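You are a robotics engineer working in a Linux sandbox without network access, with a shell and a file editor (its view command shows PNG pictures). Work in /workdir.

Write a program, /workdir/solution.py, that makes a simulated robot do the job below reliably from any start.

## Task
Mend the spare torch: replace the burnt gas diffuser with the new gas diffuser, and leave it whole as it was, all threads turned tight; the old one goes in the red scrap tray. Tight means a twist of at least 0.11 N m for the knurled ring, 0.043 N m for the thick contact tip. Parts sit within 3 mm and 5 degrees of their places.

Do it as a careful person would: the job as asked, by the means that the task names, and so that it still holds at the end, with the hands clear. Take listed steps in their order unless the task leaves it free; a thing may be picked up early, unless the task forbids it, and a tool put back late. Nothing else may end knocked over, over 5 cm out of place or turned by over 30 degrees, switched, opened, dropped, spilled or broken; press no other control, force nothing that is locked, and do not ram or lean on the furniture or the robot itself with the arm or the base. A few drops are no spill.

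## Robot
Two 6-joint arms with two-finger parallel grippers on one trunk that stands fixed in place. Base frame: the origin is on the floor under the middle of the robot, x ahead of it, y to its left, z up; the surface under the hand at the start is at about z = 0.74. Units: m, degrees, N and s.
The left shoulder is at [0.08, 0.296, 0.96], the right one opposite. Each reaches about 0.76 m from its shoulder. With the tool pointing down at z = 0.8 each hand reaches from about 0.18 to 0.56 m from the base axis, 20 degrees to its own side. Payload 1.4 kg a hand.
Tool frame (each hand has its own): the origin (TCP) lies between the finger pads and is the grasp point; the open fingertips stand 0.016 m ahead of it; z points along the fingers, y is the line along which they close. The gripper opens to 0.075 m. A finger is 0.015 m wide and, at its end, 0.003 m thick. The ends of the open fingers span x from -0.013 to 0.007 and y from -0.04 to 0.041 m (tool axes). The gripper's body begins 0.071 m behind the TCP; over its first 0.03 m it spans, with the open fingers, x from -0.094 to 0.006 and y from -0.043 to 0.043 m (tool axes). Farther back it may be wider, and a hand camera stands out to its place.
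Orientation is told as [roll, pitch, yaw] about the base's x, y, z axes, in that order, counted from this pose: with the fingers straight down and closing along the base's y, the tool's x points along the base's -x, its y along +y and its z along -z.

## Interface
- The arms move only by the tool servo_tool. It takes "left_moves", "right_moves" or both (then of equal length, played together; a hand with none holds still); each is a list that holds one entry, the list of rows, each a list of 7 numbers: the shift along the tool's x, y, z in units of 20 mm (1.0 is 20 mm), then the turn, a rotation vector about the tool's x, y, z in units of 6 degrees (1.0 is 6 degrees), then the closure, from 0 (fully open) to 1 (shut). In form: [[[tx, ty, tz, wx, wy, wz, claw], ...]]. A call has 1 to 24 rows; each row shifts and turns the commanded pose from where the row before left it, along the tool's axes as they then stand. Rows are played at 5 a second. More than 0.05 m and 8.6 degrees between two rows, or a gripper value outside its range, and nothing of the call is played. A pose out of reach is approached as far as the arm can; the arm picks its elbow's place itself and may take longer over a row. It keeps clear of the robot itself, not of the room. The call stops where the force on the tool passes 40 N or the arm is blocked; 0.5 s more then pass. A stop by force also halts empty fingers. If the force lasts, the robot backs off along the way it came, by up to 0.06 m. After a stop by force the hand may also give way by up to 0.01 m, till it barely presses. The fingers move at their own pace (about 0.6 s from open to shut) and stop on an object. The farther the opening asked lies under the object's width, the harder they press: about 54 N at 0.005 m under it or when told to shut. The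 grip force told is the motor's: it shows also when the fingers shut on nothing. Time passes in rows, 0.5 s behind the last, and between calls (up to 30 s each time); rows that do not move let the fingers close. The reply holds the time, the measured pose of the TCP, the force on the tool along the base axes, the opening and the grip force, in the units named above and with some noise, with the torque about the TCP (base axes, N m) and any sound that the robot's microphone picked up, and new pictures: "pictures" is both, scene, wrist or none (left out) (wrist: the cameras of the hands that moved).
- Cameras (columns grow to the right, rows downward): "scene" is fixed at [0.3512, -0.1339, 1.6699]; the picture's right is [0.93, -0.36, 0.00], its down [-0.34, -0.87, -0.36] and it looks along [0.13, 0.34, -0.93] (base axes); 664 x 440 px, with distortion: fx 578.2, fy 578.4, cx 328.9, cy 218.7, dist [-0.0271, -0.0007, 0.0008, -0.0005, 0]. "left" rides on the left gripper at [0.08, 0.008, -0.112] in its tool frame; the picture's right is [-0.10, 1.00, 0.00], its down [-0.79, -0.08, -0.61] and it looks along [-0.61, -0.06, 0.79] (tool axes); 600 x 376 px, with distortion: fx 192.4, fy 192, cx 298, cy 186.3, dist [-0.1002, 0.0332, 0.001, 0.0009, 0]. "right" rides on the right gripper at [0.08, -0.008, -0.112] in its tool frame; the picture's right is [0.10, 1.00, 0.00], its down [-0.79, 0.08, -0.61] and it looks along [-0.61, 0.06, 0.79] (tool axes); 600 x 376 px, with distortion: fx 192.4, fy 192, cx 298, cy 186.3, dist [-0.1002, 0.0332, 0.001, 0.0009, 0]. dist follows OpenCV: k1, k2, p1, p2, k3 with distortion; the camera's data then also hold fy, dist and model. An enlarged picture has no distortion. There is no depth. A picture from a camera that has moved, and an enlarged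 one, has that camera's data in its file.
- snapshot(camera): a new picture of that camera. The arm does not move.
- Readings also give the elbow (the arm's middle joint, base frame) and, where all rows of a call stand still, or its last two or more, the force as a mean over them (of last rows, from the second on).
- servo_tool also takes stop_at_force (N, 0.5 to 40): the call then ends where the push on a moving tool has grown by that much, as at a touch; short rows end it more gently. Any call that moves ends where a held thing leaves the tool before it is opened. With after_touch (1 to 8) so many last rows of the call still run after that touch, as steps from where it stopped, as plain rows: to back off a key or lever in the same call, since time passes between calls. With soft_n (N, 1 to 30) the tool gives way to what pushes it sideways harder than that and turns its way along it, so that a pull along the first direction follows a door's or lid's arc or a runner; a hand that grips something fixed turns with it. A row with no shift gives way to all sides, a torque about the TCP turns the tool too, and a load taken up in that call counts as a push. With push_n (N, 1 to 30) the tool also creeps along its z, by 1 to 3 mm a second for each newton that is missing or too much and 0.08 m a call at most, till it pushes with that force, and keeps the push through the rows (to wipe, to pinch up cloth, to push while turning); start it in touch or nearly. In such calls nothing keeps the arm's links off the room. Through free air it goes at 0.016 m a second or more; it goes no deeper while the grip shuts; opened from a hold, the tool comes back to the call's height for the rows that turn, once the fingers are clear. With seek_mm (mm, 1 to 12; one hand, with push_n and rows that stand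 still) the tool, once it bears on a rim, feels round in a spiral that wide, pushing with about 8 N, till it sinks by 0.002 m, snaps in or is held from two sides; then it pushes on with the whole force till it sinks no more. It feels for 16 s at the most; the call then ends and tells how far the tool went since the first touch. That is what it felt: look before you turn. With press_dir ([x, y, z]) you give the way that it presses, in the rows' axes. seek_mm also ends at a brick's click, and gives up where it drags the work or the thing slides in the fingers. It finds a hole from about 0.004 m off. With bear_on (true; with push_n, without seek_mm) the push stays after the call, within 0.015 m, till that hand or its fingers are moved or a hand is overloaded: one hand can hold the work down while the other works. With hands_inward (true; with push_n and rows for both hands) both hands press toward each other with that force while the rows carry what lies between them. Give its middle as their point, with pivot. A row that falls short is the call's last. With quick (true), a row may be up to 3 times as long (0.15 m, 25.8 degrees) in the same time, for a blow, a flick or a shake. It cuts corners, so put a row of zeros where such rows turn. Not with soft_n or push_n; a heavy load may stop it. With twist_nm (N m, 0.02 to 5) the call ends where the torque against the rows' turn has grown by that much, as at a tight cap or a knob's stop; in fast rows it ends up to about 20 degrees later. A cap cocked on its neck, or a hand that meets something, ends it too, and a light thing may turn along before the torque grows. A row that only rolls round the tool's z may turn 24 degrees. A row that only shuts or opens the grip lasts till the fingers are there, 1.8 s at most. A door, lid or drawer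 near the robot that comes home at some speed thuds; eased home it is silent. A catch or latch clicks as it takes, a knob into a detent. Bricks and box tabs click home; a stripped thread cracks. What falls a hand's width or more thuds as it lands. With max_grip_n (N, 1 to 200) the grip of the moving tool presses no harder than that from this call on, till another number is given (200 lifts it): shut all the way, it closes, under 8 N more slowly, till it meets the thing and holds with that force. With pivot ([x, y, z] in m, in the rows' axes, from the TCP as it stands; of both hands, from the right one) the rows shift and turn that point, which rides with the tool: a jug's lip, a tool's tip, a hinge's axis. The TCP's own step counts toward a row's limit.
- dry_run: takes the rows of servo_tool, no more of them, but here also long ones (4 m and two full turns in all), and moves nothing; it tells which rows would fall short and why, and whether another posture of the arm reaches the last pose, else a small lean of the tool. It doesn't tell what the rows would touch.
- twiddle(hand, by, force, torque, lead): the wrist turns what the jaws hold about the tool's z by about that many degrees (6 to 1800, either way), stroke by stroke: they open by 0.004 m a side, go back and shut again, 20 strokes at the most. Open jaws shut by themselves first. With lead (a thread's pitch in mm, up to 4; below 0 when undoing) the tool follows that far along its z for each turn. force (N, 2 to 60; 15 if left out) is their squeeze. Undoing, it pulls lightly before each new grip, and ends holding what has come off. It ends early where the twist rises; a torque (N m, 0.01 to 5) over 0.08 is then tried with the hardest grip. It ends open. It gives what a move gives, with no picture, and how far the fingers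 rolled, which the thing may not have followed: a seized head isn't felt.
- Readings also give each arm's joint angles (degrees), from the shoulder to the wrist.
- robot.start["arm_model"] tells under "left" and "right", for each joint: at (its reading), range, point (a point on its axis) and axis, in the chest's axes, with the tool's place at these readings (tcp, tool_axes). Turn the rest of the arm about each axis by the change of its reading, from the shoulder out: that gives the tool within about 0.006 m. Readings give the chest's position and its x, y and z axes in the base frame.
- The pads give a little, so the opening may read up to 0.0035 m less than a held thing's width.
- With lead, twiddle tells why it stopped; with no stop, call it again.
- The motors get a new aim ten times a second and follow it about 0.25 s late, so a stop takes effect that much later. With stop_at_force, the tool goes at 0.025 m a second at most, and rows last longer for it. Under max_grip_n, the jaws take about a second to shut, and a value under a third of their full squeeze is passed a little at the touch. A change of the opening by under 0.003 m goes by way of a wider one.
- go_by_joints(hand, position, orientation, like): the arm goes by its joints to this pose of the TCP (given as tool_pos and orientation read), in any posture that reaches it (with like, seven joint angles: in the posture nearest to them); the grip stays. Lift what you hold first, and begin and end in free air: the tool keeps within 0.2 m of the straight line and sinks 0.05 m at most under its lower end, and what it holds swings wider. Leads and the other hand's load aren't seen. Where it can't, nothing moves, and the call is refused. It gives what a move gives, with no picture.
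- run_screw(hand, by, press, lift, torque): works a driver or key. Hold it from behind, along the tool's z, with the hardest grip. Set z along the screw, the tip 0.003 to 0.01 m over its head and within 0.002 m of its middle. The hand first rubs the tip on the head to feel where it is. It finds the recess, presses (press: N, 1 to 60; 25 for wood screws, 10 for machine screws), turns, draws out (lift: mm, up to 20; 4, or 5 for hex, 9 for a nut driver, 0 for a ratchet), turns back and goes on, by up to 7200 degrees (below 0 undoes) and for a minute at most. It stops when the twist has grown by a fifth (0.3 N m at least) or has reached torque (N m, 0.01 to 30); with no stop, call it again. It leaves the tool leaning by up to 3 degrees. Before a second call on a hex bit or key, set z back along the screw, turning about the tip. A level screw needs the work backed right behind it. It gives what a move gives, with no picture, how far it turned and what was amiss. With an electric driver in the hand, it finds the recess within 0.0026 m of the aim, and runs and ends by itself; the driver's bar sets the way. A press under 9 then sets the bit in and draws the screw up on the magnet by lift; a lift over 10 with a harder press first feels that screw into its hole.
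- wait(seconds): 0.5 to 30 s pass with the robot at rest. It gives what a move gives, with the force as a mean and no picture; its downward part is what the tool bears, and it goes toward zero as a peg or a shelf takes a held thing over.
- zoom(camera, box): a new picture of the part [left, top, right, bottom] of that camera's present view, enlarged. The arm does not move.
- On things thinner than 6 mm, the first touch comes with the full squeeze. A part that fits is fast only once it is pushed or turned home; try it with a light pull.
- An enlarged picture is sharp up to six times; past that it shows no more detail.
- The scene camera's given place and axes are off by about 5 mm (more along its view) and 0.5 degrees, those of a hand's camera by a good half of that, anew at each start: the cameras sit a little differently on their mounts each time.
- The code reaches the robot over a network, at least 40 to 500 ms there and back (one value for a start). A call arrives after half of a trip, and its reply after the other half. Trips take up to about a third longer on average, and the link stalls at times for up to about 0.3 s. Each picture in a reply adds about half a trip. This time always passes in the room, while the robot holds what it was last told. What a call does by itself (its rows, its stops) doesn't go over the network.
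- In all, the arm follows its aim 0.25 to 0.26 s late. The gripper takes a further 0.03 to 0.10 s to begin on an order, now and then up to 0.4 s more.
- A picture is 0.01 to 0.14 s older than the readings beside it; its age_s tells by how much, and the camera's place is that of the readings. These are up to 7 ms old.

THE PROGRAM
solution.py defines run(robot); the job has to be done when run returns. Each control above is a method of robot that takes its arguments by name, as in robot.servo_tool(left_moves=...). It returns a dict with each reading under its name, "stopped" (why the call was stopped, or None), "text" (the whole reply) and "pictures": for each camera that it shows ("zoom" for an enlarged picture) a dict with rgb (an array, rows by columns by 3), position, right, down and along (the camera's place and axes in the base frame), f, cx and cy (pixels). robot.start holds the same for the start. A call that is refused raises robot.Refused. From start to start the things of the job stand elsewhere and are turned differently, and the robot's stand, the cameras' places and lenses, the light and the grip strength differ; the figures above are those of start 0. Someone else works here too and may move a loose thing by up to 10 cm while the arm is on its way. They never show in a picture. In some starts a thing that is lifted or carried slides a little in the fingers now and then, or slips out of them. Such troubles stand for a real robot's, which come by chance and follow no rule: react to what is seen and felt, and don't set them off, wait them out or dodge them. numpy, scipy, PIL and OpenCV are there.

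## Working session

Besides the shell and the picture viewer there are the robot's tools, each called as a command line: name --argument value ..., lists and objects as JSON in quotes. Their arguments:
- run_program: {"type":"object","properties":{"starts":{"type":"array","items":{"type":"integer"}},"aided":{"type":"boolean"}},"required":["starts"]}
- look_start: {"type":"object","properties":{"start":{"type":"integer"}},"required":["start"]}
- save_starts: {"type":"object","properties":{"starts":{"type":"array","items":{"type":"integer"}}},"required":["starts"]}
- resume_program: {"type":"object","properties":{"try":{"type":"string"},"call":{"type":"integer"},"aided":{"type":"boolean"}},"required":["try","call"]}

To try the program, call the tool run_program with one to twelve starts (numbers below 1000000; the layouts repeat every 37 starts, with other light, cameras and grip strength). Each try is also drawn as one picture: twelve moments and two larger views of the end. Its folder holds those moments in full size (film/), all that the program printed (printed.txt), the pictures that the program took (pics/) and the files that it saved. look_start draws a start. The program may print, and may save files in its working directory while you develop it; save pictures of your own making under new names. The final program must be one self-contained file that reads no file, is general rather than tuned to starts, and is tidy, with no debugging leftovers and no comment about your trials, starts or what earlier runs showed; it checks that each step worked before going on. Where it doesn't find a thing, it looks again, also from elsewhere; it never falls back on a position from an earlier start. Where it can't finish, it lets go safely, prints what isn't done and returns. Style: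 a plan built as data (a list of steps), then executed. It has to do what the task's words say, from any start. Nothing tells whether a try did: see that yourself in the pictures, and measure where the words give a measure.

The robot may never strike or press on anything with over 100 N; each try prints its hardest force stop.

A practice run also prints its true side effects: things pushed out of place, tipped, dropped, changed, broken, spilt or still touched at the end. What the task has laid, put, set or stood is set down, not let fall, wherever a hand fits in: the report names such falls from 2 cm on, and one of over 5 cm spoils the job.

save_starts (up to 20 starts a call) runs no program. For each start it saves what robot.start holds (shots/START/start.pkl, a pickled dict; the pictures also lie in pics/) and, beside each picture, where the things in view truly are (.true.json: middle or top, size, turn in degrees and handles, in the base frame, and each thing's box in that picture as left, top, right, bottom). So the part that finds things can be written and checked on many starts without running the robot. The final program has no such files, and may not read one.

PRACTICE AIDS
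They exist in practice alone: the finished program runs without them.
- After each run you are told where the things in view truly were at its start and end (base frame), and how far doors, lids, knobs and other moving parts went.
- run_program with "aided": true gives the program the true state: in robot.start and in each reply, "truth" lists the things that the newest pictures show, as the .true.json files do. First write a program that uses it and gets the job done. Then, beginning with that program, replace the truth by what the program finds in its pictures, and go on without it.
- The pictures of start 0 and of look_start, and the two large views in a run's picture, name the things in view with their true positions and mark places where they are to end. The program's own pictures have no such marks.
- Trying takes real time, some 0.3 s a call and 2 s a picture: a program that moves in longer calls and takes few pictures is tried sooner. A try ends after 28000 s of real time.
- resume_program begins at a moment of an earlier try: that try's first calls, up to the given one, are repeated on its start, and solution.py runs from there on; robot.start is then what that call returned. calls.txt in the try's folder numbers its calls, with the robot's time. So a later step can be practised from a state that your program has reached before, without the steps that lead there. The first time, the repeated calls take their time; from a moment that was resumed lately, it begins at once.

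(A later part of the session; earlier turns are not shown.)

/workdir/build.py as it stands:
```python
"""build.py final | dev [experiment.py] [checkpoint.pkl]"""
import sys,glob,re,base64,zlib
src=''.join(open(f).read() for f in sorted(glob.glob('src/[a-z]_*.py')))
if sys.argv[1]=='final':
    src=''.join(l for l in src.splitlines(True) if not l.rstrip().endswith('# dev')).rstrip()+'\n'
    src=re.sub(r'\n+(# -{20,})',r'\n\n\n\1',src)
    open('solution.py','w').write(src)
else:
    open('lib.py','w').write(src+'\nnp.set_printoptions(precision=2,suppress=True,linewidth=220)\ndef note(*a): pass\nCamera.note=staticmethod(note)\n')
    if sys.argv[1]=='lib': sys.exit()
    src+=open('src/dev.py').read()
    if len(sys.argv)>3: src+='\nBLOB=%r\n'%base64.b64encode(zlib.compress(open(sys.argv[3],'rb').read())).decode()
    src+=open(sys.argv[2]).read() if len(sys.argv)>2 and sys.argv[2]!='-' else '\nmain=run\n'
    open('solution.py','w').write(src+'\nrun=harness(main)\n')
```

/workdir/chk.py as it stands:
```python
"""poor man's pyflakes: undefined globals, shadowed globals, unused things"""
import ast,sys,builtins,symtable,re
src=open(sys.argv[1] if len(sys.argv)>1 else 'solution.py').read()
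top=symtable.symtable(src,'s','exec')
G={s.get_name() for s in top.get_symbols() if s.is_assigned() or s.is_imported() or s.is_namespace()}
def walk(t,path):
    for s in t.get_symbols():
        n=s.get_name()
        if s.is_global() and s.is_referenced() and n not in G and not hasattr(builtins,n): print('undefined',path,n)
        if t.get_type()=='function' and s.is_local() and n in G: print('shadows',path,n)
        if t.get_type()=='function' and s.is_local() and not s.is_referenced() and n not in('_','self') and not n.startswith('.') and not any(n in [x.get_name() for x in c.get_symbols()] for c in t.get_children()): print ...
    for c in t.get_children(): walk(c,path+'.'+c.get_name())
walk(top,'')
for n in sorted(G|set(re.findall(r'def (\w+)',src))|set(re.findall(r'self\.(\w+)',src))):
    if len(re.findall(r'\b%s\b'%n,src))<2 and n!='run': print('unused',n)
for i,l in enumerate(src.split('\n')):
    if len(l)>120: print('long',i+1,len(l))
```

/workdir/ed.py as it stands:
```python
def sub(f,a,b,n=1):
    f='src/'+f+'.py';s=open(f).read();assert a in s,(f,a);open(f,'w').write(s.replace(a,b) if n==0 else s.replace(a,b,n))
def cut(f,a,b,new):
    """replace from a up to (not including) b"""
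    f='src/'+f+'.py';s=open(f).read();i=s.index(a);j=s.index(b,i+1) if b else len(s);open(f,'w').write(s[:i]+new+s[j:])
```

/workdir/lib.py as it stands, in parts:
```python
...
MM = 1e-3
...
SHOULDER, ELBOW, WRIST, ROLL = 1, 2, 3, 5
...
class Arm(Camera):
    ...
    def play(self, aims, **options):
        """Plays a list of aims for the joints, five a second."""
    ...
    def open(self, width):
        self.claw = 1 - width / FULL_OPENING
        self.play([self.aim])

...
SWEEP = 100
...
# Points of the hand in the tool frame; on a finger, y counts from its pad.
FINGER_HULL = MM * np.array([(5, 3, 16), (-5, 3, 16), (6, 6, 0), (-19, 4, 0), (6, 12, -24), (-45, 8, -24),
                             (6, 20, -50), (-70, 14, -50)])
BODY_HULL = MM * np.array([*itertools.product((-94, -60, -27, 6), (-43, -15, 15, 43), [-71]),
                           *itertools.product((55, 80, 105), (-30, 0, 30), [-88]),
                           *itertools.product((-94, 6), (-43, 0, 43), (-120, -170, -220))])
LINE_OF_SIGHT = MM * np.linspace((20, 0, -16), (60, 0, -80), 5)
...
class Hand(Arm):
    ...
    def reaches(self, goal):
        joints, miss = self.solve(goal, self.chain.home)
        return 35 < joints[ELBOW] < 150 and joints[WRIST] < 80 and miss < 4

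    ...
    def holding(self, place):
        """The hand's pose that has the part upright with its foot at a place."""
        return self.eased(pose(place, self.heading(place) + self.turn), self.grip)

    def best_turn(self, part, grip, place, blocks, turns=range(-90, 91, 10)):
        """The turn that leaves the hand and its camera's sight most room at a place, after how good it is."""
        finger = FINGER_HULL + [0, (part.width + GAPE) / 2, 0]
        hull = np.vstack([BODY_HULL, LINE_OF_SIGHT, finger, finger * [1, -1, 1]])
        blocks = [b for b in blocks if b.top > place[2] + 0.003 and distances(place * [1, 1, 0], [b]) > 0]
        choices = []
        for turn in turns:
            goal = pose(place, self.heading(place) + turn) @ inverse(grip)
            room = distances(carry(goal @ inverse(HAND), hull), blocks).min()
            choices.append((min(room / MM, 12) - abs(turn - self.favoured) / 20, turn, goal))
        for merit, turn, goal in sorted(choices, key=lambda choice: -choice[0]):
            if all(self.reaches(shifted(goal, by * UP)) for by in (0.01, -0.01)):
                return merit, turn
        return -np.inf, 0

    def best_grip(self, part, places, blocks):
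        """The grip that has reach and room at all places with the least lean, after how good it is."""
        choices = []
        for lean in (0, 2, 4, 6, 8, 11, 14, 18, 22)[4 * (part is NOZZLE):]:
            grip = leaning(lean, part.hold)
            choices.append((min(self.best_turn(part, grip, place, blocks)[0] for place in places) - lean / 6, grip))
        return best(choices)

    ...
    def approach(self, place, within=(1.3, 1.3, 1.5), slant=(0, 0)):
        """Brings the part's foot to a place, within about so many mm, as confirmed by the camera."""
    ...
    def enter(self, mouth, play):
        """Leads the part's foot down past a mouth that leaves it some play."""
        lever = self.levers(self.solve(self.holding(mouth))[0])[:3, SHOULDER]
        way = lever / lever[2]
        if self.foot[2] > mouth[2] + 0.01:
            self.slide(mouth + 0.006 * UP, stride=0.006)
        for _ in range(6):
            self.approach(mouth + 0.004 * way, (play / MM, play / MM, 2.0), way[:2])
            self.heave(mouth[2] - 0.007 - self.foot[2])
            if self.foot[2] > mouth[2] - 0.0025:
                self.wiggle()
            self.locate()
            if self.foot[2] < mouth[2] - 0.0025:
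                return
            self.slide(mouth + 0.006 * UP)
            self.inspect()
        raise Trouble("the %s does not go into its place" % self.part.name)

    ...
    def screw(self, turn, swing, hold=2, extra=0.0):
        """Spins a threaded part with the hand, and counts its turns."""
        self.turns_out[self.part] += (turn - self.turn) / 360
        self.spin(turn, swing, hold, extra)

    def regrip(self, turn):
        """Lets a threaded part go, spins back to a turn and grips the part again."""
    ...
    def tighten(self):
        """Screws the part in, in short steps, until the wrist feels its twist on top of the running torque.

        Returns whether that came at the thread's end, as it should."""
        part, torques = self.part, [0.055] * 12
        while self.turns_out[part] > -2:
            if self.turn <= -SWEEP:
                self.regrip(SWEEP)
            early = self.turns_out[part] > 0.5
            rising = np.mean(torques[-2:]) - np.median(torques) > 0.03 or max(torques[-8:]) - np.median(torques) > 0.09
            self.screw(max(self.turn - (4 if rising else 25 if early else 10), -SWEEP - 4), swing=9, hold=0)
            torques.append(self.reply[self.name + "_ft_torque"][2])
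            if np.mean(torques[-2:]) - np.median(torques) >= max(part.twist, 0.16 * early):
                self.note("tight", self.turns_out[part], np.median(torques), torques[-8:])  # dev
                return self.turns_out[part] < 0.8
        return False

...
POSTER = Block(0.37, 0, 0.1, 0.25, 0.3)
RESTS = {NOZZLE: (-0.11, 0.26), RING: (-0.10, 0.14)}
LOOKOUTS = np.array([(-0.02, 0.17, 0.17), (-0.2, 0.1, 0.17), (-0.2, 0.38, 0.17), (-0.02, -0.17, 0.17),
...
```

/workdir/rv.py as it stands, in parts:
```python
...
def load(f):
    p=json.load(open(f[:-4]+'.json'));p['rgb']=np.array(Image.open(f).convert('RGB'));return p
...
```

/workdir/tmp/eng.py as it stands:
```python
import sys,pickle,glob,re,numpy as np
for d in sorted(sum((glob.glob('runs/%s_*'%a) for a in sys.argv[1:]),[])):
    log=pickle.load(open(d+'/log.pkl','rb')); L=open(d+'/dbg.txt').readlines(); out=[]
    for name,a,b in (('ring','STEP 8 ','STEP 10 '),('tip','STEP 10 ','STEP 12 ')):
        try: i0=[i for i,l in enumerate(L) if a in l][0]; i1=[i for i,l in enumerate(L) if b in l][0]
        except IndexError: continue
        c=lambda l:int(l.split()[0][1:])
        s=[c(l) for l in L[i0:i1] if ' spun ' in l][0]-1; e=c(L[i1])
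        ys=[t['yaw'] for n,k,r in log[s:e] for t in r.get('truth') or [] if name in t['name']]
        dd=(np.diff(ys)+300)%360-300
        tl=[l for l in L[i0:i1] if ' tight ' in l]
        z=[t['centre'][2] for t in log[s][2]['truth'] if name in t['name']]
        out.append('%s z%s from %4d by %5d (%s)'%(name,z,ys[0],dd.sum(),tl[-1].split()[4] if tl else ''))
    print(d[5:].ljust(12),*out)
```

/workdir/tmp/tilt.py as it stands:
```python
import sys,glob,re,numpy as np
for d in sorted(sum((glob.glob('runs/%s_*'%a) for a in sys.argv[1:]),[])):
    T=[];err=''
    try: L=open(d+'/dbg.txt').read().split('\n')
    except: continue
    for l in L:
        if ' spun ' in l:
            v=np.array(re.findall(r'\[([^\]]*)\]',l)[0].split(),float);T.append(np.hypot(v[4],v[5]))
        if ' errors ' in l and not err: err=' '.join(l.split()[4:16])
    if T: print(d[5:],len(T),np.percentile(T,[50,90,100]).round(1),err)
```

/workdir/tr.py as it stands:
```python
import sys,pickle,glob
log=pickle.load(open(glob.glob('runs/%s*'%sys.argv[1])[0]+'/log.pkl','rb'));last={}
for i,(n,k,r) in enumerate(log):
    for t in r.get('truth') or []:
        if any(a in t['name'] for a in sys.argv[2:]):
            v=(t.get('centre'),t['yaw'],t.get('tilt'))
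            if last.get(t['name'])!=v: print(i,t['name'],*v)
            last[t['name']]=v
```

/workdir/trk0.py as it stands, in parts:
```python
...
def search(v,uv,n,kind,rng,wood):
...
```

```bash
cd /workdir && python3 - <<'E'
from ed import *
sub('e_hand','return 35 < joints[ELBOW] < 150','return 42 < joints[ELBOW] < 150')
sub('e_hand','(0, 2, 4, 6, 8, 11, 14, 18, 22)','(0, 2, 4, 6, 8, 11, 14, 18, 22, 26, 30)')
cut('e_hand','FINGER_HULL =','BODY_HULL =','''FINGER_HULL = MM * np.array([(5, 3, 16), (6, 6, 0), (6, 12, -24), (6, 20, -50),
                             (-5, 3, 16), (-19, 4, 0), (-32, 6, -12), (-45, 8, -24), (-58, 11, -37), (-70, 14, -50)])
''')
sub('e_hand','hull = np.vstack([BODY_HULL, LINE_OF_SIGHT, finger, finger * [1, -1, 1]])','hull = np.vstack([BODY_HULL, LINE_OF_SIGHT, *(finger * [1, side, 1] for side in (-1, 0, 1))])')
sub('e_hand','''        """Leads the part's foot down past a mouth that leaves it some play."""''','''        """Leads the part's foot down past a mouth that leaves it some play; if it catches, also a little aside."""''')
sub('e_hand','''        for _ in range(6):
            self.approach(mouth + 0.004 * way, (play / MM, play / MM, 2.0), way[:2])
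''','''        for aside in MM * np.array([0, 0, -1.2, 1.2, -2.3, 2.3]):
            self.approach(mouth + 0.004 * way + aside * self.holding(mouth)[:3, 0], (play / MM, play / MM, 2), way[:2])
''')
sub('e_hand','''        part, torques = self.part, [0.055] * 12
        while self.turns_out[part] > -2:
            if self.turn <= -SWEEP:
                self.regrip(SWEEP)
''','''        part, stance, torques = self.part, self.joints, [0.055] * 12
        while self.turns_out[part] > -2:
            if self.turn <= -SWEEP:
                self.regrip(SWEEP)
                stance = self.joints
''')
sub('e_hand','''            self.screw(max(self.turn - (4 if rising else 25 if early else 10), -SWEEP - 4), swing=9, hold=0)
''','''            creep = (self.joints - stance) * np.isin(range(6), (SHOULDER, ELBOW))
            self.screw(max(self.turn - (4 if rising else 25 if early else 10), -SWEEP - 4), 9, hold=0, extra=-creep)
''')
sub('f_job','RING: (-0.10, 0.14)','RING: (-0.10, 0.08)')
E
python3 build.py final; python3 chk.py | grep -v "unused local"; python3 build.py dev
```

```text
(no output)
```

run_program --starts '[76,75,53,48,2,113,77,78,79,80,81,82]' --aided true

```text
start 76: the program ran to its end; ended at 1582 s after 900 calls; force stops 0; side effects: none; picture: runs/027_start76/film.png
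truly, at the start (base frame, m): new gas diffuser middle [0.566, -0.071, 0.761], turned -139.0 degrees; thick contact tip middle [0.502, 0.05, 0.852], turned -90.0 degrees; copper nozzle middle [0.502, 0.05, 0.831], turned -90.0 degrees; scrap top [0.51, -0.185, 0.754], turned -90.0 degrees; spare torch neck middle [0.555, 0.05, 0.795], turned -90.0 degrees; red scrap tray middle [0.51, -0.185, 0.762], turned -90.0 degrees; torch parts board middle [0.57, 0.05, 0.751], turned -90.0 degrees
truly, at the end (base frame, m): thick contact tip middle [0.501, 0.051, 0.852], turned 27.0 degrees; copper nozzle middle [0.501, 0.051, 0.831], turned -90.0 degrees; burnt gas diffuser middle [0.51, -0.184, 0.765], turned -142.0 degrees; scrap top [0.509, -0.185, 0.754], turned -90.0 degrees
Could not stand the contact tip in its holder yet: the contact tip does not stand where it was put.
Could not stand the contact tip in its holder yet: the contact tip does not go into its place.
The torch is mended.

start 75: the program ran to its end; ended at 1121 s after 708 calls; force stops 0; side effects: none; picture: runs/027_start75/film.png
truly, at the start (base frame, m): new gas diffuser middle [0.379, 0.052, 0.751], turned 153.0 degrees; thick contact tip middle [0.452, 0.1, 0.852], turned -90.0 degrees; copper nozzle middle [0.452, 0.1, 0.831], turned -90.0 degrees; scrap top [0.46, -0.135, 0.754], turned -90.0 degrees; red scrap tray middle [0.46, -0.135, 0.762], turned -90.0 degrees; spare torch neck middle [0.505, 0.1, 0.795], turned -90.0 degrees; torch parts board middle [0.52, 0.1, 0.751], turned -90.0 degrees
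truly, at the end (base frame, m): new gas diffuser middle [0.452, 0.099, 0.814], turned 124.0 degrees; thick contact tip middle [0.452, 0.1, 0.852], turned -28.0 degrees; copper nozzle middle [0.453, 0.098, 0.832], turned -93.0 degrees; burnt gas diffuser middle [0.461, -0.142, 0.765], turned -111.0 degrees; scrap top [0.46, -0.135, 0.754], turned -90.0 degrees
Could not press the nozzle on yet: the left hand does not come to rest in its place.
The torch is mended.

start 53: the program ran to its end; ended at 1008 s after 617 calls; force stops 0; side effects: none; picture: runs/027_start53/film.png
truly, at the start (base frame, m): new gas diffuser middle [0.502, 0.045, 0.761], turned 158.0 degrees; thick contact tip middle [0.452, 0.15, 0.852], turned -90.0 degrees; copper nozzle middle [0.452, 0.15, 0.831], turned -90.0 degrees; scrap top [0.382, -0.059, 0.752], turned -3.0 degrees; red scrap tray middle [0.381, -0.059, 0.76], turned -3.0 degrees; spare torch neck middle [0.505, 0.15, 0.795], turned -90.0 degrees; torch parts board middle [0.52, 0.15, 0.751], turned -90.0 degrees
truly, at the end (base frame, m): thick contact tip middle [0.452, 0.15, 0.852], turned -31.0 degrees; copper nozzle middle [0.452, 0.15, 0.831], turned -91.0 degrees; burnt gas diffuser middle [0.371, -0.06, 0.761], turned -117.0 degrees; scrap top [0.38, -0.059, 0.751], turned -2.0 degrees
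The torch is mended.

start 48: the program ran to its end; ended at 1043 s after 699 calls; force stops 0; side effects: none; picture: runs/027_start48/film.png
truly, at the start (base frame, m): new gas diffuser middle [0.456, 0.005, 0.761], turned -108.0 degrees; thick contact tip middle [0.452, 0.1, 0.852], turned -90.0 degrees; copper nozzle middle [0.452, 0.1, 0.831], turned -90.0 degrees; scrap top [0.427, -0.113, 0.754], turned -156.0 degrees; red scrap tray middle [0.427, -0.113, 0.762], turned -156.0 degrees; spare torch neck middle [0.504, 0.1, 0.795], turned -90.0 degrees; torch parts board middle [0.52, 0.1, 0.751], turned -90.0 degrees
truly, at the end (base frame, m): new gas diffuser middle [0.452, 0.1, 0.814], turned -94.0 degrees; thick contact tip middle [0.451, 0.1, 0.852], turned -32.0 degrees; copper nozzle middle [0.452, 0.1, 0.831], turned -93.0 degrees; burnt gas diffuser middle [0.431, -0.114, 0.765], turned -112.0 degrees; scrap top [0.427, -0.113, 0.754], turned -156.0 degrees
Could not slide the new diffuser on yet: the new diffuser has slid in the fingers.
Could not press the nozzle on yet: the nozzle has slid in the fingers.
The torch is mended.

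start 2: the program ran to its end; ended at 1325 s after 724 calls; force stops 0; side effects: none; picture: runs/027_start2/film.png
truly, at the start (base frame, m): new gas diffuser middle [0.566, -0.071, 0.761], turned -139.0 degrees; thick contact tip middle [0.502, 0.05, 0.852], turned -90.0 degrees; copper nozzle middle [0.502, 0.05, 0.831], turned -90.0 degrees; scrap top [0.51, -0.185, 0.754], turned -90.0 degrees; spare torch neck middle [0.555, 0.05, 0.795], turned -90.0 degrees; red scrap tray middle [0.51, -0.185, 0.762], turned -90.0 degrees; torch parts board middle [0.57, 0.05, 0.751], turned -90.0 degrees
truly, at the end (base frame, m): thick contact tip middle [0.5, 0.051, 0.852], turned 171.0 degrees; copper nozzle middle [0.501, 0.05, 0.831], turned -91.0 degrees; burnt gas diffuser middle [0.505, -0.184, 0.765], turned -140.0 degrees; scrap top [0.509, -0.185, 0.754], turned -90.0 degrees
The torch is mended.

start 113: the program ran to its end; ended at 1089 s after 658 calls; force stops 0; side effects: none; picture: runs/027_start113/film.png
truly, at the start (base frame, m): new gas diffuser middle [0.566, -0.071, 0.761], turned -139.0 degrees; thick contact tip middle [0.502, 0.05, 0.852], turned -90.0 degrees; copper nozzle middle [0.502, 0.05, 0.831], turned -90.0 degrees; scrap top [0.51, -0.185, 0.754], turned -90.0 degrees; red scrap tray middle [0.51, -0.185, 0.762], turned -90.0 degrees; spare torch neck middle [0.555, 0.05, 0.795], turned -90.0 degrees; torch parts board middle [0.57, 0.05, 0.751], turned -90.0 degrees
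truly, at the end (base frame, m): thick contact tip middle [0.501, 0.051, 0.852], turned -166.0 degrees; copper nozzle middle [0.501, 0.05, 0.831], turned -86.0 degrees; burnt gas diffuser middle [0.508, -0.184, 0.765], turned -141.0 degrees; scrap top [0.509, -0.185, 0.754], turned -90.0 degrees
The torch is mended.

start 77: the program ran to its end; ended at 900 s after 602 calls; force stops 0; side effects: none; picture: runs/027_start77/film.png
truly, at the start (base frame, m): new gas diffuser middle [0.497, -0.098, 0.761], turned 84.0 degrees; thick contact tip middle [0.452, 0.1, 0.852], turned -90.0 degrees; copper nozzle middle [0.452, 0.1, 0.831], turned -90.0 degrees; scrap top [0.412, -0.122, 0.754], turned -5.0 degrees; red scrap tray middle [0.412, -0.122, 0.762], turned -5.0 degrees; spare torch neck middle [0.505, 0.1, 0.795], turned -90.0 degrees; torch parts board middle [0.52, 0.1, 0.751], turned -90.0 degrees
truly, at the end (base frame, m): new gas diffuser middle [0.452, 0.1, 0.814], turned 98.0 degrees; thick contact tip middle [0.452, 0.1, 0.852], turned -30.0 degrees; copper nozzle middle [0.452, 0.1, 0.832], turned -94.0 degrees; burnt gas diffuser middle [0.411, -0.125, 0.765], turned -114.0 degrees; scrap top [0.412, -0.122, 0.754], turned -5.0 degrees
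The torch is mended.

start 78: the program ran to its end; ended at 1118 s after 619 calls; force stops 0; side effects: none; picture: runs/027_start78/film.png
truly, at the start (base frame, m): new gas diffuser middle [0.49, -0.057, 0.761], turned -125.0 degrees; thick contact tip middle [0.502, 0.15, 0.852], turned -90.0 degrees; copper nozzle middle [0.502, 0.15, 0.831], turned -90.0 degrees; scrap top [0.391, 0.004, 0.749], turned 23.0 degrees; red scrap tray middle [0.39, 0.004, 0.758], turned 23.0 degrees; spare torch neck middle [0.555, 0.15, 0.795], turned -90.0 degrees; torch parts board middle [0.57, 0.15, 0.751], turned -90.0 degrees
truly, at the end (base frame, m): new gas diffuser middle [0.502, 0.15, 0.814], turned -105.0 degrees; thick contact tip middle [0.502, 0.15, 0.852], turned -32.0 degrees; copper nozzle middle [0.501, 0.15, 0.831], turned -89.0 degrees; burnt gas diffuser middle [0.387, -0.001, 0.76], turned -112.0 degrees; scrap top [0.389, 0.004, 0.749], turned 23.0 degrees
The torch is mended.

start 79: the program ran to its end; ended at 1052 s after 607 calls; force stops 0; side effects: none; picture: runs/027_start79/film.png
truly, at the start (base frame, m): new gas diffuser middle [0.474, -0.004, 0.761], turned -132.0 degrees; copper nozzle middle [0.452, 0.1, 0.831], turned -90.0 degrees; scrap top [0.46, -0.135, 0.754], turned -90.0 degrees; red scrap tray middle [0.46, -0.135, 0.762], turned -90.0 degrees; spare torch neck middle [0.504, 0.1, 0.795], turned -90.0 degrees; torch parts board middle [0.52, 0.1, 0.751], turned -90.0 degrees
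truly, at the end (base frame, m): new gas diffuser middle [0.452, 0.1, 0.814], turned -113.0 degrees; copper nozzle middle [0.451, 0.1, 0.832], turned -91.0 degrees; burnt gas diffuser middle [0.46, -0.143, 0.765], turned -112.0 degrees; scrap top [0.46, -0.135, 0.754], turned -90.0 degrees
The torch is mended.

start 80: the program ran to its end; ended at 936 s after 619 calls; force stops 0; side effects: none; picture: runs/027_start80/film.png
truly, at the start (base frame, m): new gas diffuser middle [0.365, -0.046, 0.751], turned -126.0 degrees; thick contact tip middle [0.452, 0.1, 0.852], turned -90.0 degrees; copper nozzle middle [0.452, 0.1, 0.831], turned -90.0 degrees; scrap top [0.511, -0.076, 0.754], turned 76.0 degrees; spare torch neck middle [0.505, 0.1, 0.795], turned -90.0 degrees; red scrap tray middle [0.511, -0.076, 0.762], turned 76.0 degrees; torch parts board middle [0.52, 0.1, 0.751], turned -90.0 degrees
truly, at the end (base frame, m): new gas diffuser middle [0.452, 0.1, 0.814], turned -100.0 degrees; thick contact tip middle [0.451, 0.1, 0.852], turned -32.0 degrees; copper nozzle middle [0.452, 0.1, 0.832], turned -83.0 degrees; burnt gas diffuser middle [0.511, -0.081, 0.765], turned -104.0 degrees; scrap top [0.511, -0.076, 0.754], turned 76.0 degrees
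The torch is mended.

start 81: the program ran to its end; ended at 1187 s after 740 calls; force stops 0; side effects: none; picture: runs/027_start81/film.png
truly, at the start (base frame, m): new gas diffuser middle [0.397, -0.077, 0.751], turned 138.0 degrees; thick contact tip middle [0.502, 0.05, 0.852], turned -90.0 degrees; copper nozzle middle [0.502, 0.05, 0.831], turned -90.0 degrees; scrap top [0.553, -0.138, 0.754], turned 99.0 degrees; red scrap tray middle [0.553, -0.138, 0.762], turned 99.0 degrees; spare torch neck middle [0.555, 0.05, 0.795], turned -90.0 degrees; torch parts board middle [0.57, 0.05, 0.751], turned -90.0 degrees
truly, at the end (base frame, m): new gas diffuser middle [0.501, 0.051, 0.814], turned 156.0 degrees; thick contact tip middle [0.501, 0.051, 0.852], turned 178.0 degrees; copper nozzle middle [0.5, 0.051, 0.831], turned -90.0 degrees; burnt gas diffuser middle [0.556, -0.136, 0.765], turned -143.0 degrees; scrap top [0.552, -0.138, 0.754], turned 99.0 degrees
Could not put the burnt diffuser in the scrap tray yet: the burnt diffuser is not where it was.
The torch is mended.

start 82: the program ran to its end; ended at 972 s after 599 calls; force stops 0; side effects: none; picture: runs/027_start82/film.png
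truly, at the start (base frame, m): new gas diffuser middle [0.34, -0.04, 0.751], turned -81.0 degrees; thick contact tip middle [0.452, 0.1, 0.852], turned -90.0 degrees; copper nozzle middle [0.452, 0.1, 0.831], turned -90.0 degrees; scrap top [0.46, -0.135, 0.754], turned -90.0 degrees; spare torch neck middle [0.505, 0.1, 0.795], turned -90.0 degrees; red scrap tray middle [0.46, -0.135, 0.762], turned -90.0 degrees; torch parts board middle [0.52, 0.1, 0.751], turned -90.0 degrees
truly, at the end (base frame, m): new gas diffuser middle [0.452, 0.101, 0.814], turned -57.0 degrees; thick contact tip middle [0.452, 0.1, 0.852], turned -30.0 degrees; copper nozzle middle [0.452, 0.1, 0.831], turned -86.0 degrees; burnt gas diffuser middle [0.463, -0.138, 0.765], turned -111.0 degrees; scrap top [0.46, -0.135, 0.754], turned -90.0 degrees
The torch is mended.
```

```bash
cd /workdir; python3 tmp/eng.py 027 2>&1 | cut -c1-200; python3 tmp/rel.py 027 2>&1 | cut -c1-200; python3 tmp/tilt.py 027 | cut -c1-40;  grep -c settle runs/027_*/dbg.txt | sed 's/runs.027_//;s/.dbg.txt//' | tr '\n' ' '; sed -n '/STEP 3 /,/STEP 4 /p' runs/027_start76/dbg.txt | grep -v "locate\|settle" | cut -c1-170 | head -24; python3 tr.py 027_start76 "tip" | awk '$1>115 && $1<175' | head -30
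```

```text
027_start113 ring z[0.834] from  -53 by -1094 (-0.0167) tip z[0.856] from -165 by -1441 (0.111)
027_start2   ring z[0.834] from  -53 by -1096 (-0.0222) tip z[0.856] from  172 by -1441 (0.167)
027_start48  ring z[0.834] from  -73 by -1095 (-0.0333) tip z[0.856] from  -30 by -1442 (0.00556)
027_start53  ring z[0.834] from  -72 by -1098 (-0.0444) tip z[0.856] from  -31 by -1440 (-4.17e-15)
027_start75  ring z[0.834] from  -73 by -1095 (-0.0278) tip z[0.856] from  -27 by -1441 (-0.00556)
027_start76  ring z[0.834] from  -53 by -1094 (-0.0167) tip z[0.856] from   27 by -1440 (0.178)
027_start77  ring z[0.834] from  -74 by -1094 (-0.0389) tip z[0.856] from  -29 by -1441 (-4.23e-15)
027_start78  ring z[0.834] from  -66 by -1088 (-0.0222) tip z[0.856] from  -30 by -1442 (-0.0167)
027_start79  ring z[0.834] from  -73 by -1099 (-0.0389) tip z[0.856] from  -30 by -1438 (0.0111)
027_start80  ring z[0.834] from  -66 by -1097 (-0.0722) tip z[0.856] from  -31 by -1441 (-0.0278)
027_start81  ring z[0.834] from  -66 by -1092 (-0.0444) tip z[0.856] from  179 by -1441 (0.139)
027_start82  ring z[0.834] from  -70 by -1096 (-0.0389) tip z[0.856] from  -28 by -1442 (-0.00556)
027_start113 (0.578, 'burnt') (0.62, 'nozzle') (0.56, 'burnt') leeway 1.4 wiggles 0
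027_start2 (0.571, 'nozzle') (0.649, 'burnt') (0.5, 'burnt') leeway 1.7 wiggles 4
027_start48 (0.594, 'nozzle') (0.649, 'new') (0.56, 'burnt') leeway 1.4 wiggles 2
027_start53 (0.591, 'nozzle') (0.648, 'contact') (0.49, 'burnt') leeway 1.4 wiggles 2 #227 burnt ga [-5. -1. -2.] #281 new gas  [ 0.  0. -3.]
027_start75 (0.527, 'nozzle') (0.718, 'contact') (0.61, 'nozzle') leeway 1.15 wiggles 2
027_start76 (0.136, 'contact') (0.565, 'nozzle') (0.57, 'burnt') leeway 1.7 wiggles 13 #176 thick co [-58. -13. -35.] #348 thick co [  2.  -3. -12.]
027_start77 (0.621, 'nozzle') (0.7, 'contact') (0.55, 'burnt') leeway 1.4 wiggles 1
027_start78 (0.62, 'contact') (0.62, 'contact') (0.51, 'burnt') leeway 1.7 wiggles 0
027_start79 (0.564, 'nozzle') (0.665, 'new') (0.56, 'nozzle') leeway 1.4 wiggles 0
027_start80 (0.599, 'nozzle') (0.676, 'new') (0.57, 'burnt') leeway 1.15 wiggles 1
027_start81 (0.0856, 'burnt') (0.62, 'burnt') (0.46, 'burnt') leeway 1.7 wiggles 0 #337 burnt ga [ 0.  0. -5.]
027_start82 (0.597, 'nozzle') (0.654, 'new') (0.56, 'nozzle') leeway 1.15 wiggles 0
027_start113 153 [2.6 3.9 6.2] [-0.14 0.
027_start2 153 [3.  4.  5.2] [-0.19 -0.0
027_start48 157 [0.8 1.2 1.7] [-0.22 -0.
027_start53 163 [0.3 1.3 1.8] [0.4 -0.06
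027_start75 159 [0.5 1.5 1.8] [0.17 0. 0
027_start76 152 [3.1 4.5 5.3] [-0.19 -0.
027_start77 162 [0.8 1.6 2.2] [0.04 0.02
027_start78 158 [0.4 1.  1.8] [-0.43 0.0
027_start79 160 [0.4 0.8 2. ] [0.08 -0.0
027_start80 163 [0.4 0.6 1.9] [0.36 0.02
027_start81 153 [2.7 3.7 7.1] [-0.16 -0.
027_start82 160 [0.7 1.4 1.9] [0.21 -0.0
start113:68 start2:108 start48:67 start53:56 start75:98 start76:153 start77:47 start78:63 start79:52 start80:63 start81:130 start82:45 #157 p42 304s STEP 3 stand the contact tip in its holder
#162 p44 312s inspect contact tip [1. -0.4 -13. -0. 3.4 -0.2] [0.6 -0.3 -13. 0. 5.2 0.1] 0.67 [-0.8 -0.1 -10.1 0. 0.8 0.2] 0.696
#163 p44 315s slid [-17.3 135.6 18. ] [-19.3 136.9 31.3 -16.6 -5.4 0.2] foot [-17.66 136.11 18.41] [4.2 -1.1 -0.9] -0.01 11.3 32.2
#169 p46 325s approached 1.15 [-15.59 135.12 16. ] [-18.3 136.7 27. -15.6 -4.9 0.3] foot [-16.73 136.04 14.11] [-0.2 -0.4 1.2] 0.02 11.3 31.8
#170 p46 328s heaved -9.11 -5.56 [-20.9 137. 21.4 -15.7 -4.1 0.3] foot [-19.46 136.36 8.53] [-1.9 0.9 3. ] 0.02 11.3 32
#172 p47 330s slid [-17.3 135.6 2.99] [-20.8 138.3 21.3 -16.2 -4.6 0.3] foot [-19.25 137.58 8.38] [2. -1.1 5.6] 0.05 11.3 31.7
#173 p47 333s slid [-17.3 135.6 -2.47] [-20.6 137.3 21. -16.3 -4.8 0.3] foot [-19.08 136.61 8.12] [-0.2 -0.1 10.6] 0.04 11.3 31.9
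#174 p47 335s slid [-17.3 135.6 -7.93] [-20.1 137.1 20.6 -16.3 -5. 0.3] foot [-18.48 136.39 7.76] [-0.4 -0.1 14.3] 0.06 11.3 31.9
#179 p49 340s spot left contact tip [-18.48 136.39 4. ] [-14.29 134.56 4. 0. 0. ] 0.136
#179 p49 340s TROUBLE ution.py", line 1707, in does step.action(self, step.part) ~~~~~~~~~~~^^^^^^^^^^^^^^^^^ File "solution.py", line 1638, in set_aside self.put(part, s
#183 p50 347s plate [4.5 -0.3 0. ] [0.13 0.35 -0.17]
#184 p51 347s make_out scene contact tip [-18.48 136.39 4. ] [-17.22 138.72 23. ] [-0. -0. 1.] 0.2
#185 p52 347s make_out scene contact tip [-145.5 85.5 -10. ] [-143.8 78.54 -3.15] [-0.59 0.81 -0.05] 0.721
#185 p52 347s tray [5. -235. 56. 46. 28. 90.] False
#185 p52 347s straddle left 13.9 [0. -0. 0.] -22.7 True
#191 p54 363s make_out left contact tip [-143.8 78.54 -10. ] [-143.86 78.76 -2.96] [-0.58 0.81 -0.01] 0.757
#191 p54 363s straddle left 13.8 [0. -0. 0.] -23.1 True
#197 p55 377s slid [-143.86 78.76 -6. ] [-144.7 79.2 -7.8 -54.2 0.1 0.1] foot [-144.74 79.17 -7.85] [-0.6 0.2 1.2] 0 30.2 0
#198 p55 379s slid [-143.86 78.76 -12.08] [-144.9 79.7 -8.7 -54.1 0.2 -0.1] foot [-144.9 79.65 -8.71] [-2.9 2.3 5.9] -0.03 30.2 0.3
#205 p56 394s slid [-190. 260. -6.] [-190.3 260.4 -6.3 -59.7 0. 0. ] foot [-190.34 260.38 -6.26] [0. 0.6 1.4] -0.04 11.3 31.9
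#206 p56 396s slid [-190. 260. -9.28] [-189.5 260.6 -9.1 -59.7 0. 0. ] foot [-189.51 260.65 -9.11] [-1. 0.1 1.3] 0.01 11.3 31.4
#207 p56 398s slid [-190. 260. -12.3] [-189.3 260.5 -9.1 -59.7 -0. 0.1] foot [-189.26 260.47 -9.08] [-0.6 0.4 7.5] 0 11.3 31.8
#211 p56 405s slid [-192.8 266.51 -7.49] [-192.8 266.2 -6.4 -58.4 -30. 0.1] foot [-192.79 266.21 -6.41] [-1.6 0. 3.4] -0.02 30.8 0.4
#212 p56 407s slid [-192.8 266.51 -10.29] [-192.4 266.3 -6.5 -58.4 -30. 0.2] foot [-192.4 266.33 -6.48] [-3.4 1. 10. ] -0.1 30.8 0.6
118 thick contact tip [0.502, 0.05, 0.855] -140.0 0
124 thick contact tip [0.502, 0.05, 0.856] 65.0 0
141 thick contact tip [0.502, 0.05, 0.856] -91.0 0
143 thick contact tip [0.502, 0.05, 0.856] -90.0 0
153 thick contact tip [0.501, 0.051, 0.856] 111.0 3
154 thick contact tip [0.502, 0.05, 0.861] 111.0 3
155 thick contact tip [0.499, 0.05, 0.876] 111.0 4
158 thick contact tip [0.499, 0.05, 0.88] 111.0 4
159 thick contact tip [0.499, 0.05, 0.881] 111.0 4
160 thick contact tip [0.481, 0.187, 0.801] 25.0 4
163 thick contact tip [0.481, 0.187, 0.791] 25.0 6
165 thick contact tip [0.484, 0.187, 0.791] 25.0 7
166 thick contact tip [0.482, 0.187, 0.786] 26.0 6
167 thick contact tip [0.481, 0.187, 0.788] 26.0 5
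168 thick contact tip [0.482, 0.187, 0.787] 26.0 5
169 thick contact tip [0.481, 0.187, 0.787] 26.0 5
170 thick contact tip [0.479, 0.188, 0.781] 26.0 4
172 thick contact tip [0.479, 0.188, 0.781] 25.0 5
173 thick contact tip [0.479, 0.187, 0.781] 25.0 5
174 thick contact tip [0.48, 0.187, 0.781] 25.0 5
```

```bash
cd /workdir && awk '{n=substr($1,2)+0} n>=122 && n<=157' runs/027_start76/dbg.txt | grep -v "locate" | cut -c1-160; grep -h "inspect contact" runs/02[567]_*/dbg.txt | python3 -c "
import sys,re,numpy as np
R=[]
for l in sys.stdin:
    v=[np.array(x.split(),float) for x in re.findall(r'\[([^\]]*)\]',l)];s=[float(x) for x in re.findall(r'\] ([\d.]+)',l)]
    R.append((v[2][2]-v[1][2],s[1]-s[0]))
R=np.array(R);print(len(R),np.percentile(R[:,0],[0,5,25,50,75,95,100]).round(1),np.percentile(R[:,1],[0,5,25,50,75,95,100]).round(2))"
```

```text
#122 p35 229s approached 1 [-0.02 1.2 85.78] [-1.8 2.6 99.8 -130.5 0.5 2.3] foot [-1.31 2.37 86.81] [-1. 0.9 -0.1] 0.03 30 0.1
#124 p35 236s spun 100 1.1 [0.8 2.2 100.9 68.9 -0.7 -3.1] foot [1.52 2.09 87.88] [0.3 -1.9 0.4] -0.02 11.6 33.8
#127 p35 242s spun -100 -1.23 [2.5 -0.1 102.2 -130.2 0.6 3.5] foot [3.14 -0.46 89.24] [-0.2 0.4 -0.5] 0.01 29.7 0
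#129 p36 244s settle [-1.74 0.96 -2.17 0.22 0.31 -0.08] [0. 0. 0.59 0.13 0. 0. ] [-0.05 -0.08 0.62 -0.13 -0.04 -0.06]
#130 p36 247s settle [0.76 -0.76 1.59 -0.22 -0.47 -0.07] [0. -0.25 0. -0.28 -0.1 0. ] [-0.03 -0.03 -0.23 -0.3 0.15 0.02]
#131 p36 250s settle [-1.41 0.32 -1.1 0.19 0.28 -0.08] [0.1 0.16 0. 0.45 0. 0. ] [0.12 -0.49 0.06 -0.47 0.07 -0.02]
#132 p36 252s settle [-1.15 1.23 -2.82 0.25 0.48 -0.01] [-0.11 0. 0.85 0. 0. -0.61] [-0.35 -0.02 0.42 -0.03 -0.04 -0.04]
#133 p36 255s settle [0.1 -1.78 1.07 -0.14 -0.21 0.04] [0.33 0. -0.37 0. 0. 0. ] [-0.21 0.02 -1.03 0.01 -0.07 0.06]
#134 p36 257s settle [-2.14 0.41 -3.01 0.37 0.56 0.06] [0. 0.51 0. 0.65 -0.38 0. ] [-0.09 -0.59 -0.1 -0.63 -0.15 -0.07]
#136 p37 260s settle [-2.02 1.27 -3.86 0.81 0.46 0.1 ] [0.21 0. 1.25 -0.18 0.56 0. ] [-0.09 0.14 -0.97 0.41 -0.07 0.05]
#137 p37 263s settle [-1.01 0.24 -2.08 0.25 0.23 0.11] [0.09 0.37 0. 0. 0. 1.02] [0. 0.34 -0.27 0.07 0.05 -0.1 ]
#138 p37 266s settle [-0.33 0.11 1.08 -0. -0.14 -0.15] [0. -0.21 0. 0.23 0. 0. ] [-0.03 0.81 -1.53 1.05 -0.03 0. ]
#139 p38 266s approached 1.4 [-0.03 1.23 86.33] [0.5 1.9 99.4 -129.9 0.3 2.5] foot [0.97 1.63 86.4 ] [-2.8 1.7 -0.5] 0.01 29.7 0
#141 p38 272s spun 100 1.38 [0.8 0.9 100.1 68.7 -0.2 -2.7] foot [1.35 0.73 87.08] [2.8 -3.2 1.4] -0.01 11.7 29.1
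#142 p38 275s heaved 8 0.748 [0.9 1. 100.8 68.8 -0.2 -2.8] foot [1.53 0.83 87.83] [5.4 -3.3 -4.3] -0.04 11.7 28.5
#145 p38 281s spun -100 -0.831 [5.5 -3.3 102.2 -130.8 0.7 4. ] foot [6.27 -3.79 89.23] [2.4 -1.5 0.3] 0.06 29.7 0.1
#147 p39 284s settle [-3.77 2.68 -1.74 0.35 0.75 0.09] [0. -0.92 2.17 0. 0.12 0. ] [-0.06 -0.04 0.47 0.03 0.03 -0.01]
#148 p39 286s settle [0.88 -0.87 1.34 -0.46 -0.37 0.06] [0. -0.21 0. -0.36 -0.16 0. ] [0.03 0.46 -0.27 -0.59 -0.08 0.02]
#149 p39 289s settle [-1.25 1.1 1.82 0.09 0.18 0.06] [0. 0. -0.59 1.17 0.13 0. ] [-0.05 0.07 -0.62 0.24 -0.1 -0.1 ]
#150 p39 292s settle [-0.76 0.51 -1.54 -0.03 0.03 0.07] [0. 0. 0.44 0. 0. 0. ] [0.05 -0.16 0.49 -0.2 -0.03 0.09]
#151 p40 292s approached 1.15 [-0.04 1.3 86.89] [-2.3 1.3 99.2 -130.7 0.4 2.4] foot [-1.83 1.05 86.16] [2.3 -1.7 0.6] 0.01 29.7 0.1
#153 p40 298s spun 100 0.805 [1. 4.5 96.7 69.6 -0.2 -2.7] foot [1.58 4.33 83.69] [-0.2 -1.6 -0.7] 0 11.3 32.1
#154 p40 301s heaved 8 4.57 [2.3 4.2 101.2 69.7 -0.1 -3.2] foot [2.94 3.98 88.27] [2.7 -1.7 -1. ] 0 11.3 31.8
#155 p40 304s slid [-0.09 1.3 109. ] [-0.9 2.4 116.6 69.5 0.6 -4.4] foot [0.02 1.9 103.68] [4.9 -2.4 0.3] -0.01 11.3 31.8
#157 p42 304s inspect contact tip [-0. -0. -13. 0. -0. 0.] [1. -0.4 -13. -0. 3.4 -0.2] 0.571 [-3.1 -0.1 -7.5 0. -0.9 -0.1] 0.616
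#157 p42 304s CHECKPOINT s3 call 158
#157 p42 304s STEP 3 stand the contact tip in its holder
164 [-9.6 -1.4 -0.5  0.1  0.8  2.4  5.5] [-0.19 -0.07 -0.01  0.01  0.03  0.08  0.16]
```

```bash
cd /workdir && sed -n '/STEP 12 /,/STEP 13 /p' runs/027_start75/dbg.txt | grep -v "locate" | cut -c1-150 | grep -n "" | awk -F: '$1>=8 && $1<=42' | cut -d: -f2- ; cat tmp/insp.py
```

```text
#557 p131 853s inspect nozzle [-5.1 0.4 -29.7 -0. 8.1 -0. ] [-5.4 0. -29.8 0. 8.4 0.1] 0.855 [-5.1 0. -30.4 0. 8.9 0.1] 0.843
#562 p133 863s inspect nozzle [-5.4 0. -29.8 0. 8.4 0.1] [-5.3 -0.1 -29.8 0. 8.3 0. ] 0.843 [-5. -0.1 -30.4 0. 8.9 0.1] 0.801
#563 p133 866s slid [-0.71 0.38 127. ] [0.3 1.7 158.1 -27.1 -8.3 0.2] foot [-0.49 2.11 127.93] [0.5 -1. -0.6] 0.04 28.5 32.6
#565 p134 868s settle [0.21 -0.56 -1.9 -0.05 0.14 0.03] [0. 0.46 0. -0.24 -0.21 0. ] [-0.08 0.49 0.07 0.07 -0.05 -0.02]
#566 p134 871s settle [0.22 -0.4 2.23 -0.18 -0.55 0.03] [0.07 0. -0.86 0.61 0. 0. ] [-0.04 0.01 -0.15 0.2 -0.04 0.08]
#567 p135 871s approached 1.15 [-0.23 0.13 125. ] [1. 0.4 155.6 -27.1 -7.7 -0.1] foot [-0.13 0.88 125.38] [-2.1 1.8 -3.1] 0.01 28.5 33.3
#568 p135 873s heaved -11.4 -10.7 [0.3 2.4 144.9 -27. -6.3 -0.1] foot [-1.52 3.19 114.76] [-1.4 1. -1. ] 0 28.5 32.7
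#570 p136 876s slid [-0.55 0.82 93. ] [-2.9 1.6 120.2 -27. -7.4 -0.2] foot [-4.2 2.13 89.99] [4.1 -1.7 -1.3] -0.05 28.5 33.2
#572 p137 878s settle [3. -1.75 0.58 -0.28 -0.72 -0. ] [0. 0. 0. -0.91 0. 0. ] [0.03 0.01 0.06 0.65 0.06 -0.06]
#573 p137 880s settle [2.24 -1.38 0.7 -0.26 -0.54 0.02] [0. 0.32 -0.74 0. 0. 0.22] [0.06 0.27 0.27 -0.03 -0.01 -0.05]
#574 p137 883s settle [0.95 -0.16 1.73 -0.23 -0.59 -0.01] [0. -0.29 -0.23 0. 0.11 0. ] [-0.27 0.28 -0.27 0.07 -0.2 -0.09]
#575 p138 883s approached 1.15 [0.22 0.43 91. ] [2. 0.1 120.6 -26.9 -7.9 -0.3] foot [0.92 0.45 90.42] [0. 0.1 -0.1] 0.02 28.5 33
#576 p138 885s heaved -10.4 -12.7 [-0.8 1.2 107.9 -26.9 -6.2 -0.3] foot [-2.74 1.93 77.73] [-2.6 1.1 -1.4] -0.01 28.5 33.2
#579 p140 888s settle [3.01 -1.87 0.73 -0.64 -1.66 -0.01] [0. -1.34 2.05 -2.55 0. 0.21] [-0.05 0.72 -0.48 0.9 0.01 -0.19]
#580 p140 891s settle [2.21 -1.94 1.9 -0.36 -1.1 -0.03] [0.18 0. -0.55 0. 0.2 0. ] [-0.12 0.02 -0.08 -0.11 0.07 -0.03]
#581 p140 893s settle [-1.68 -0.61 0.23 -0.28 -0.48 -0.03] [0. -0.24 0.24 0. -0.32 0. ] [-0.11 -0.91 -0.23 0.21 0.6 -0.03]
#582 p140 896s settle [-1.82 -2.63 -4.08 -0.14 0.24 -0.08] [0.34 1.03 0. 0. 0. 0.38] [-0.6 -0.99 -0.04 0.01 -0.47 -0.52]
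#583 p140 898s settle [-2.05 -2.8 -3.91 0.12 0.1 -0.07] [0. 1.03 0. 0. -0.89 0. ] [-0. -1. 0.01 -0.02 0.89 0.02]
#584 p140 900s settle [-2.01 -2.65 -3.63 0.12 0.08 -0.07] [0. 1. 0. 0. -0.89 0. ] [-0.14 -0.96 -0.03 -0. 0.69 -0.01]
#586 p141 902s settle [-2.74 -3.35 -3.96 0.23 0.07 -0.12] [0.53 0. 1.76 -1.56 0. 0. ] [-0.4 -0.6 -0.83 0.66 0.05 0.01]
#587 p141 904s settle [-2.28 -2.52 -3.98 0.36 0.43 -0.08] [0. 1.1 0. 0. -0.87 0. ] [-0.15 -1.08 0.03 -0.05 0.51 -0.01]
#588 p141 905s settle [-2.2 -2.25 -3.71 0.55 0.31 -0.08] [0.41 1.06 0. 0. 0. 0. ] [-0.36 -0.96 -0.17 0.15 0.01 -0.04]
#589 p141 907s settle [-2.07 -1.91 -3.56 0.49 0.26 -0.05] [0.37 1.06 0. 0. 0. 0. ] [-0.32 -0.98 -0.13 0.07 0.02 0.08]
#590 p141 910s settle [-2.03 -1.43 -3.41 0.47 0.24 -0.06] [0.37 1.02 0. 0.2 0. -0.38] [-0.14 -1. -0.05 -0.24 0.31 -0.26]
#591 p141 912s settle [-2.25 -1.28 -3.33 0.2 0.4 0.14] [0. 1.03 0. 0.28 -0.67 0. ] [0.03 -0.98 -0.02 -0.33 0.57 0.02]
#593 p142 915s settle [-2.49 -1.37 -3.29 0.22 0.39 0.15] [0.3 1. 0. 0.31 0. 0.48] [-0.3 -0.87 -0.29 -0.06 0.04 -0.55]
#594 p142 917s settle [-2.55 -1.42 -3.26 0.16 0.34 0.16] [0. 0. 1.8 -1.37 -0.78 0. ] [-0.03 -0.74 -0.55 0.06 0.61 -0.04]
#595 p142 920s settle [-2.61 -0.99 -3.2 0.41 0.68 0.17] [0.34 1.06 0. 0.44 0. 0. ] [-0.41 -0.91 -0.16 -0.35 -0.13 0. ]
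#596 p142 922s settle [-2.76 -0.92 -2.94 0.44 0.59 0.15] [0. 1. 0. 0.5 -0.71 0. ] [0.02 -0.99 -0. -0.51 0.56 0.01]
#597 p142 924s settle [-2.43 -0.41 -2.78 0.48 0.53 0.16] [0. 0. 1.7 -1.12 0. 1.69] [-0.03 -0.87 -0.23 -0.48 0.19 -0.64]
#598 p142 927s settle [-2.79 -0.11 -2.78 0.75 0.9 -0.13] [0.25 1.02 0. 0.69 0. 0. ] [-0.17 -0.95 -0.02 -0.75 0.3 0.04]
#600 p143 930s settle [-3.16 -0.14 -2.68 0.67 0.97 -0.18] [0.28 0.96 0. 0.78 0. 0. ] [-0.24 -0.89 -0.12 -0.67 0.05 -0.08]
#601 p143 932s settle [-3.02 -0.1 -2.56 0.59 0.92 -0.14] [0.28 0.52 0.79 0. 0. 0. ] [-0.3 -0.69 -0.47 -0.14 0.36 0.09]
#602 p143 934s settle [-2.82 -1.15 -2.37 0.44 0.93 -0.21] [0.46 0.95 0. 0.61 0. 0. ] [-0.2 -0.95 -0.08 -0.55 0.51 -0.03]
#603 p143 936s settle [-2.74 -1.05 -2.37 0.24 1. -0.17] [0. 0.64 0.63 0. -0.95 0. ] [-0.12 -0.63 -0.57 -0.06 0.52 0.02]
import sys,glob,re,numpy as np
for d in sorted(glob.glob('runs/%s_*'%sys.argv[1])):
    for l in open(d+'/dbg.txt'):
        if ' inspect ' in l and l[0]=='#' and 'TROUBLE' not in l:
            a=[np.array(x.split(),float) for x in re.findall(r'\[(.*?)\]',l)];sh=[float(x) for x in re.findall(r'\] ([\d.]+)',l)]
            g=a[2] if sh[1]>sh[0]+.06 else a[1]
            if sh[1]>sh[0]+.06 or max(sh)<.3 or abs(g[0]-a[0][0])>2 or abs(g[4]-a[0][4])>4: print(d[9:],l.strip()[:170])
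```

```bash
cd /workdir && cat > tmp/hold.py <<'E'
import sys,glob,pickle,re,numpy as np
np.set_printoptions(precision=1,suppress=True,linewidth=200)
V=lambda l:[np.array(x.split(),float) for x in re.findall(r'\[([^\]]*)\]',l)]
rows={2:[],4:[]};bottom=[];first=[]
for d in sorted(sum((glob.glob('runs/%s_*'%a) for a in sys.argv[1:]),[])):
    log=pickle.load(open(d+'/log.pkl','rb'));step=None;b=None
    for l in open(d+'/dbg.txt'):
        m=re.search(r'STEP (\d+)',l)
        if m: step=int(m.group(1))
        if 'TROUBLE' in l: continue
        if step in (2,4):
            name,top,half,hold={2:('contact tip',87,19,13),4:('ring',78,6,4.5)}[step]
            if ' spun ' in l: z=V(l)[0][2]-top
            if ' approached ' in l: za=V(l)[1][2]-V(l)[0][2]
            if ' slid ' in l:
                k=int(l.split()[0][1:]);t=[t for t in log[k][2].get('truth') or [] if name in t['name']]
                if t: true=V(l)[1][2]-(t[0]['centre'][2]*1e3-750-half);rows[step].append((hold-true,z-true,za-true))
        if step==3 and ' slid ' in l: b=V(l)[2][2]
        if step==3 and (' heaved ' in l or ' wiggled ' in l): f=V(l)[1][2]
    bottom.append(b);first.append(f)
for s,r in rows.items():
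    r=np.array(r);print(s,len(r),r.mean(0).round(2).tolist(),r.std(0).round(2).tolist(),r.min(0),r.max(0))
print(np.sort(bottom));print(np.sort(first))
E
python3 tmp/hold.py 025 026 027
```

```text
2 36 [-0.03, 0.01, 0.16] [1.03, 0.58, 0.68] [-1.6 -1.2 -0.8] [3.4 2.1 2.7]
4 36 [-0.59, -0.12, -0.27] [0.91, 0.53, 0.5] [-2.2 -1.1 -1.2] [1.3 0.6 0.6]Traceback (most recent call last):
  File "/workdir/tmp/hold.py", line 23, in <module>
    print(np.sort(bottom));print(np.sort(first))
          ~~~~~~~^^^^^^^^
    a.sort(axis=axis, kind=kind, order=order, stable=stable)
    ~~~~~~^^^^^^^^^^^^^^^^^^^^^^^^^^^^^^^^^^^^^^^^^^^^^^^^^^
TypeError: '<' not supported between instances of 'float' and 'NoneType'
```

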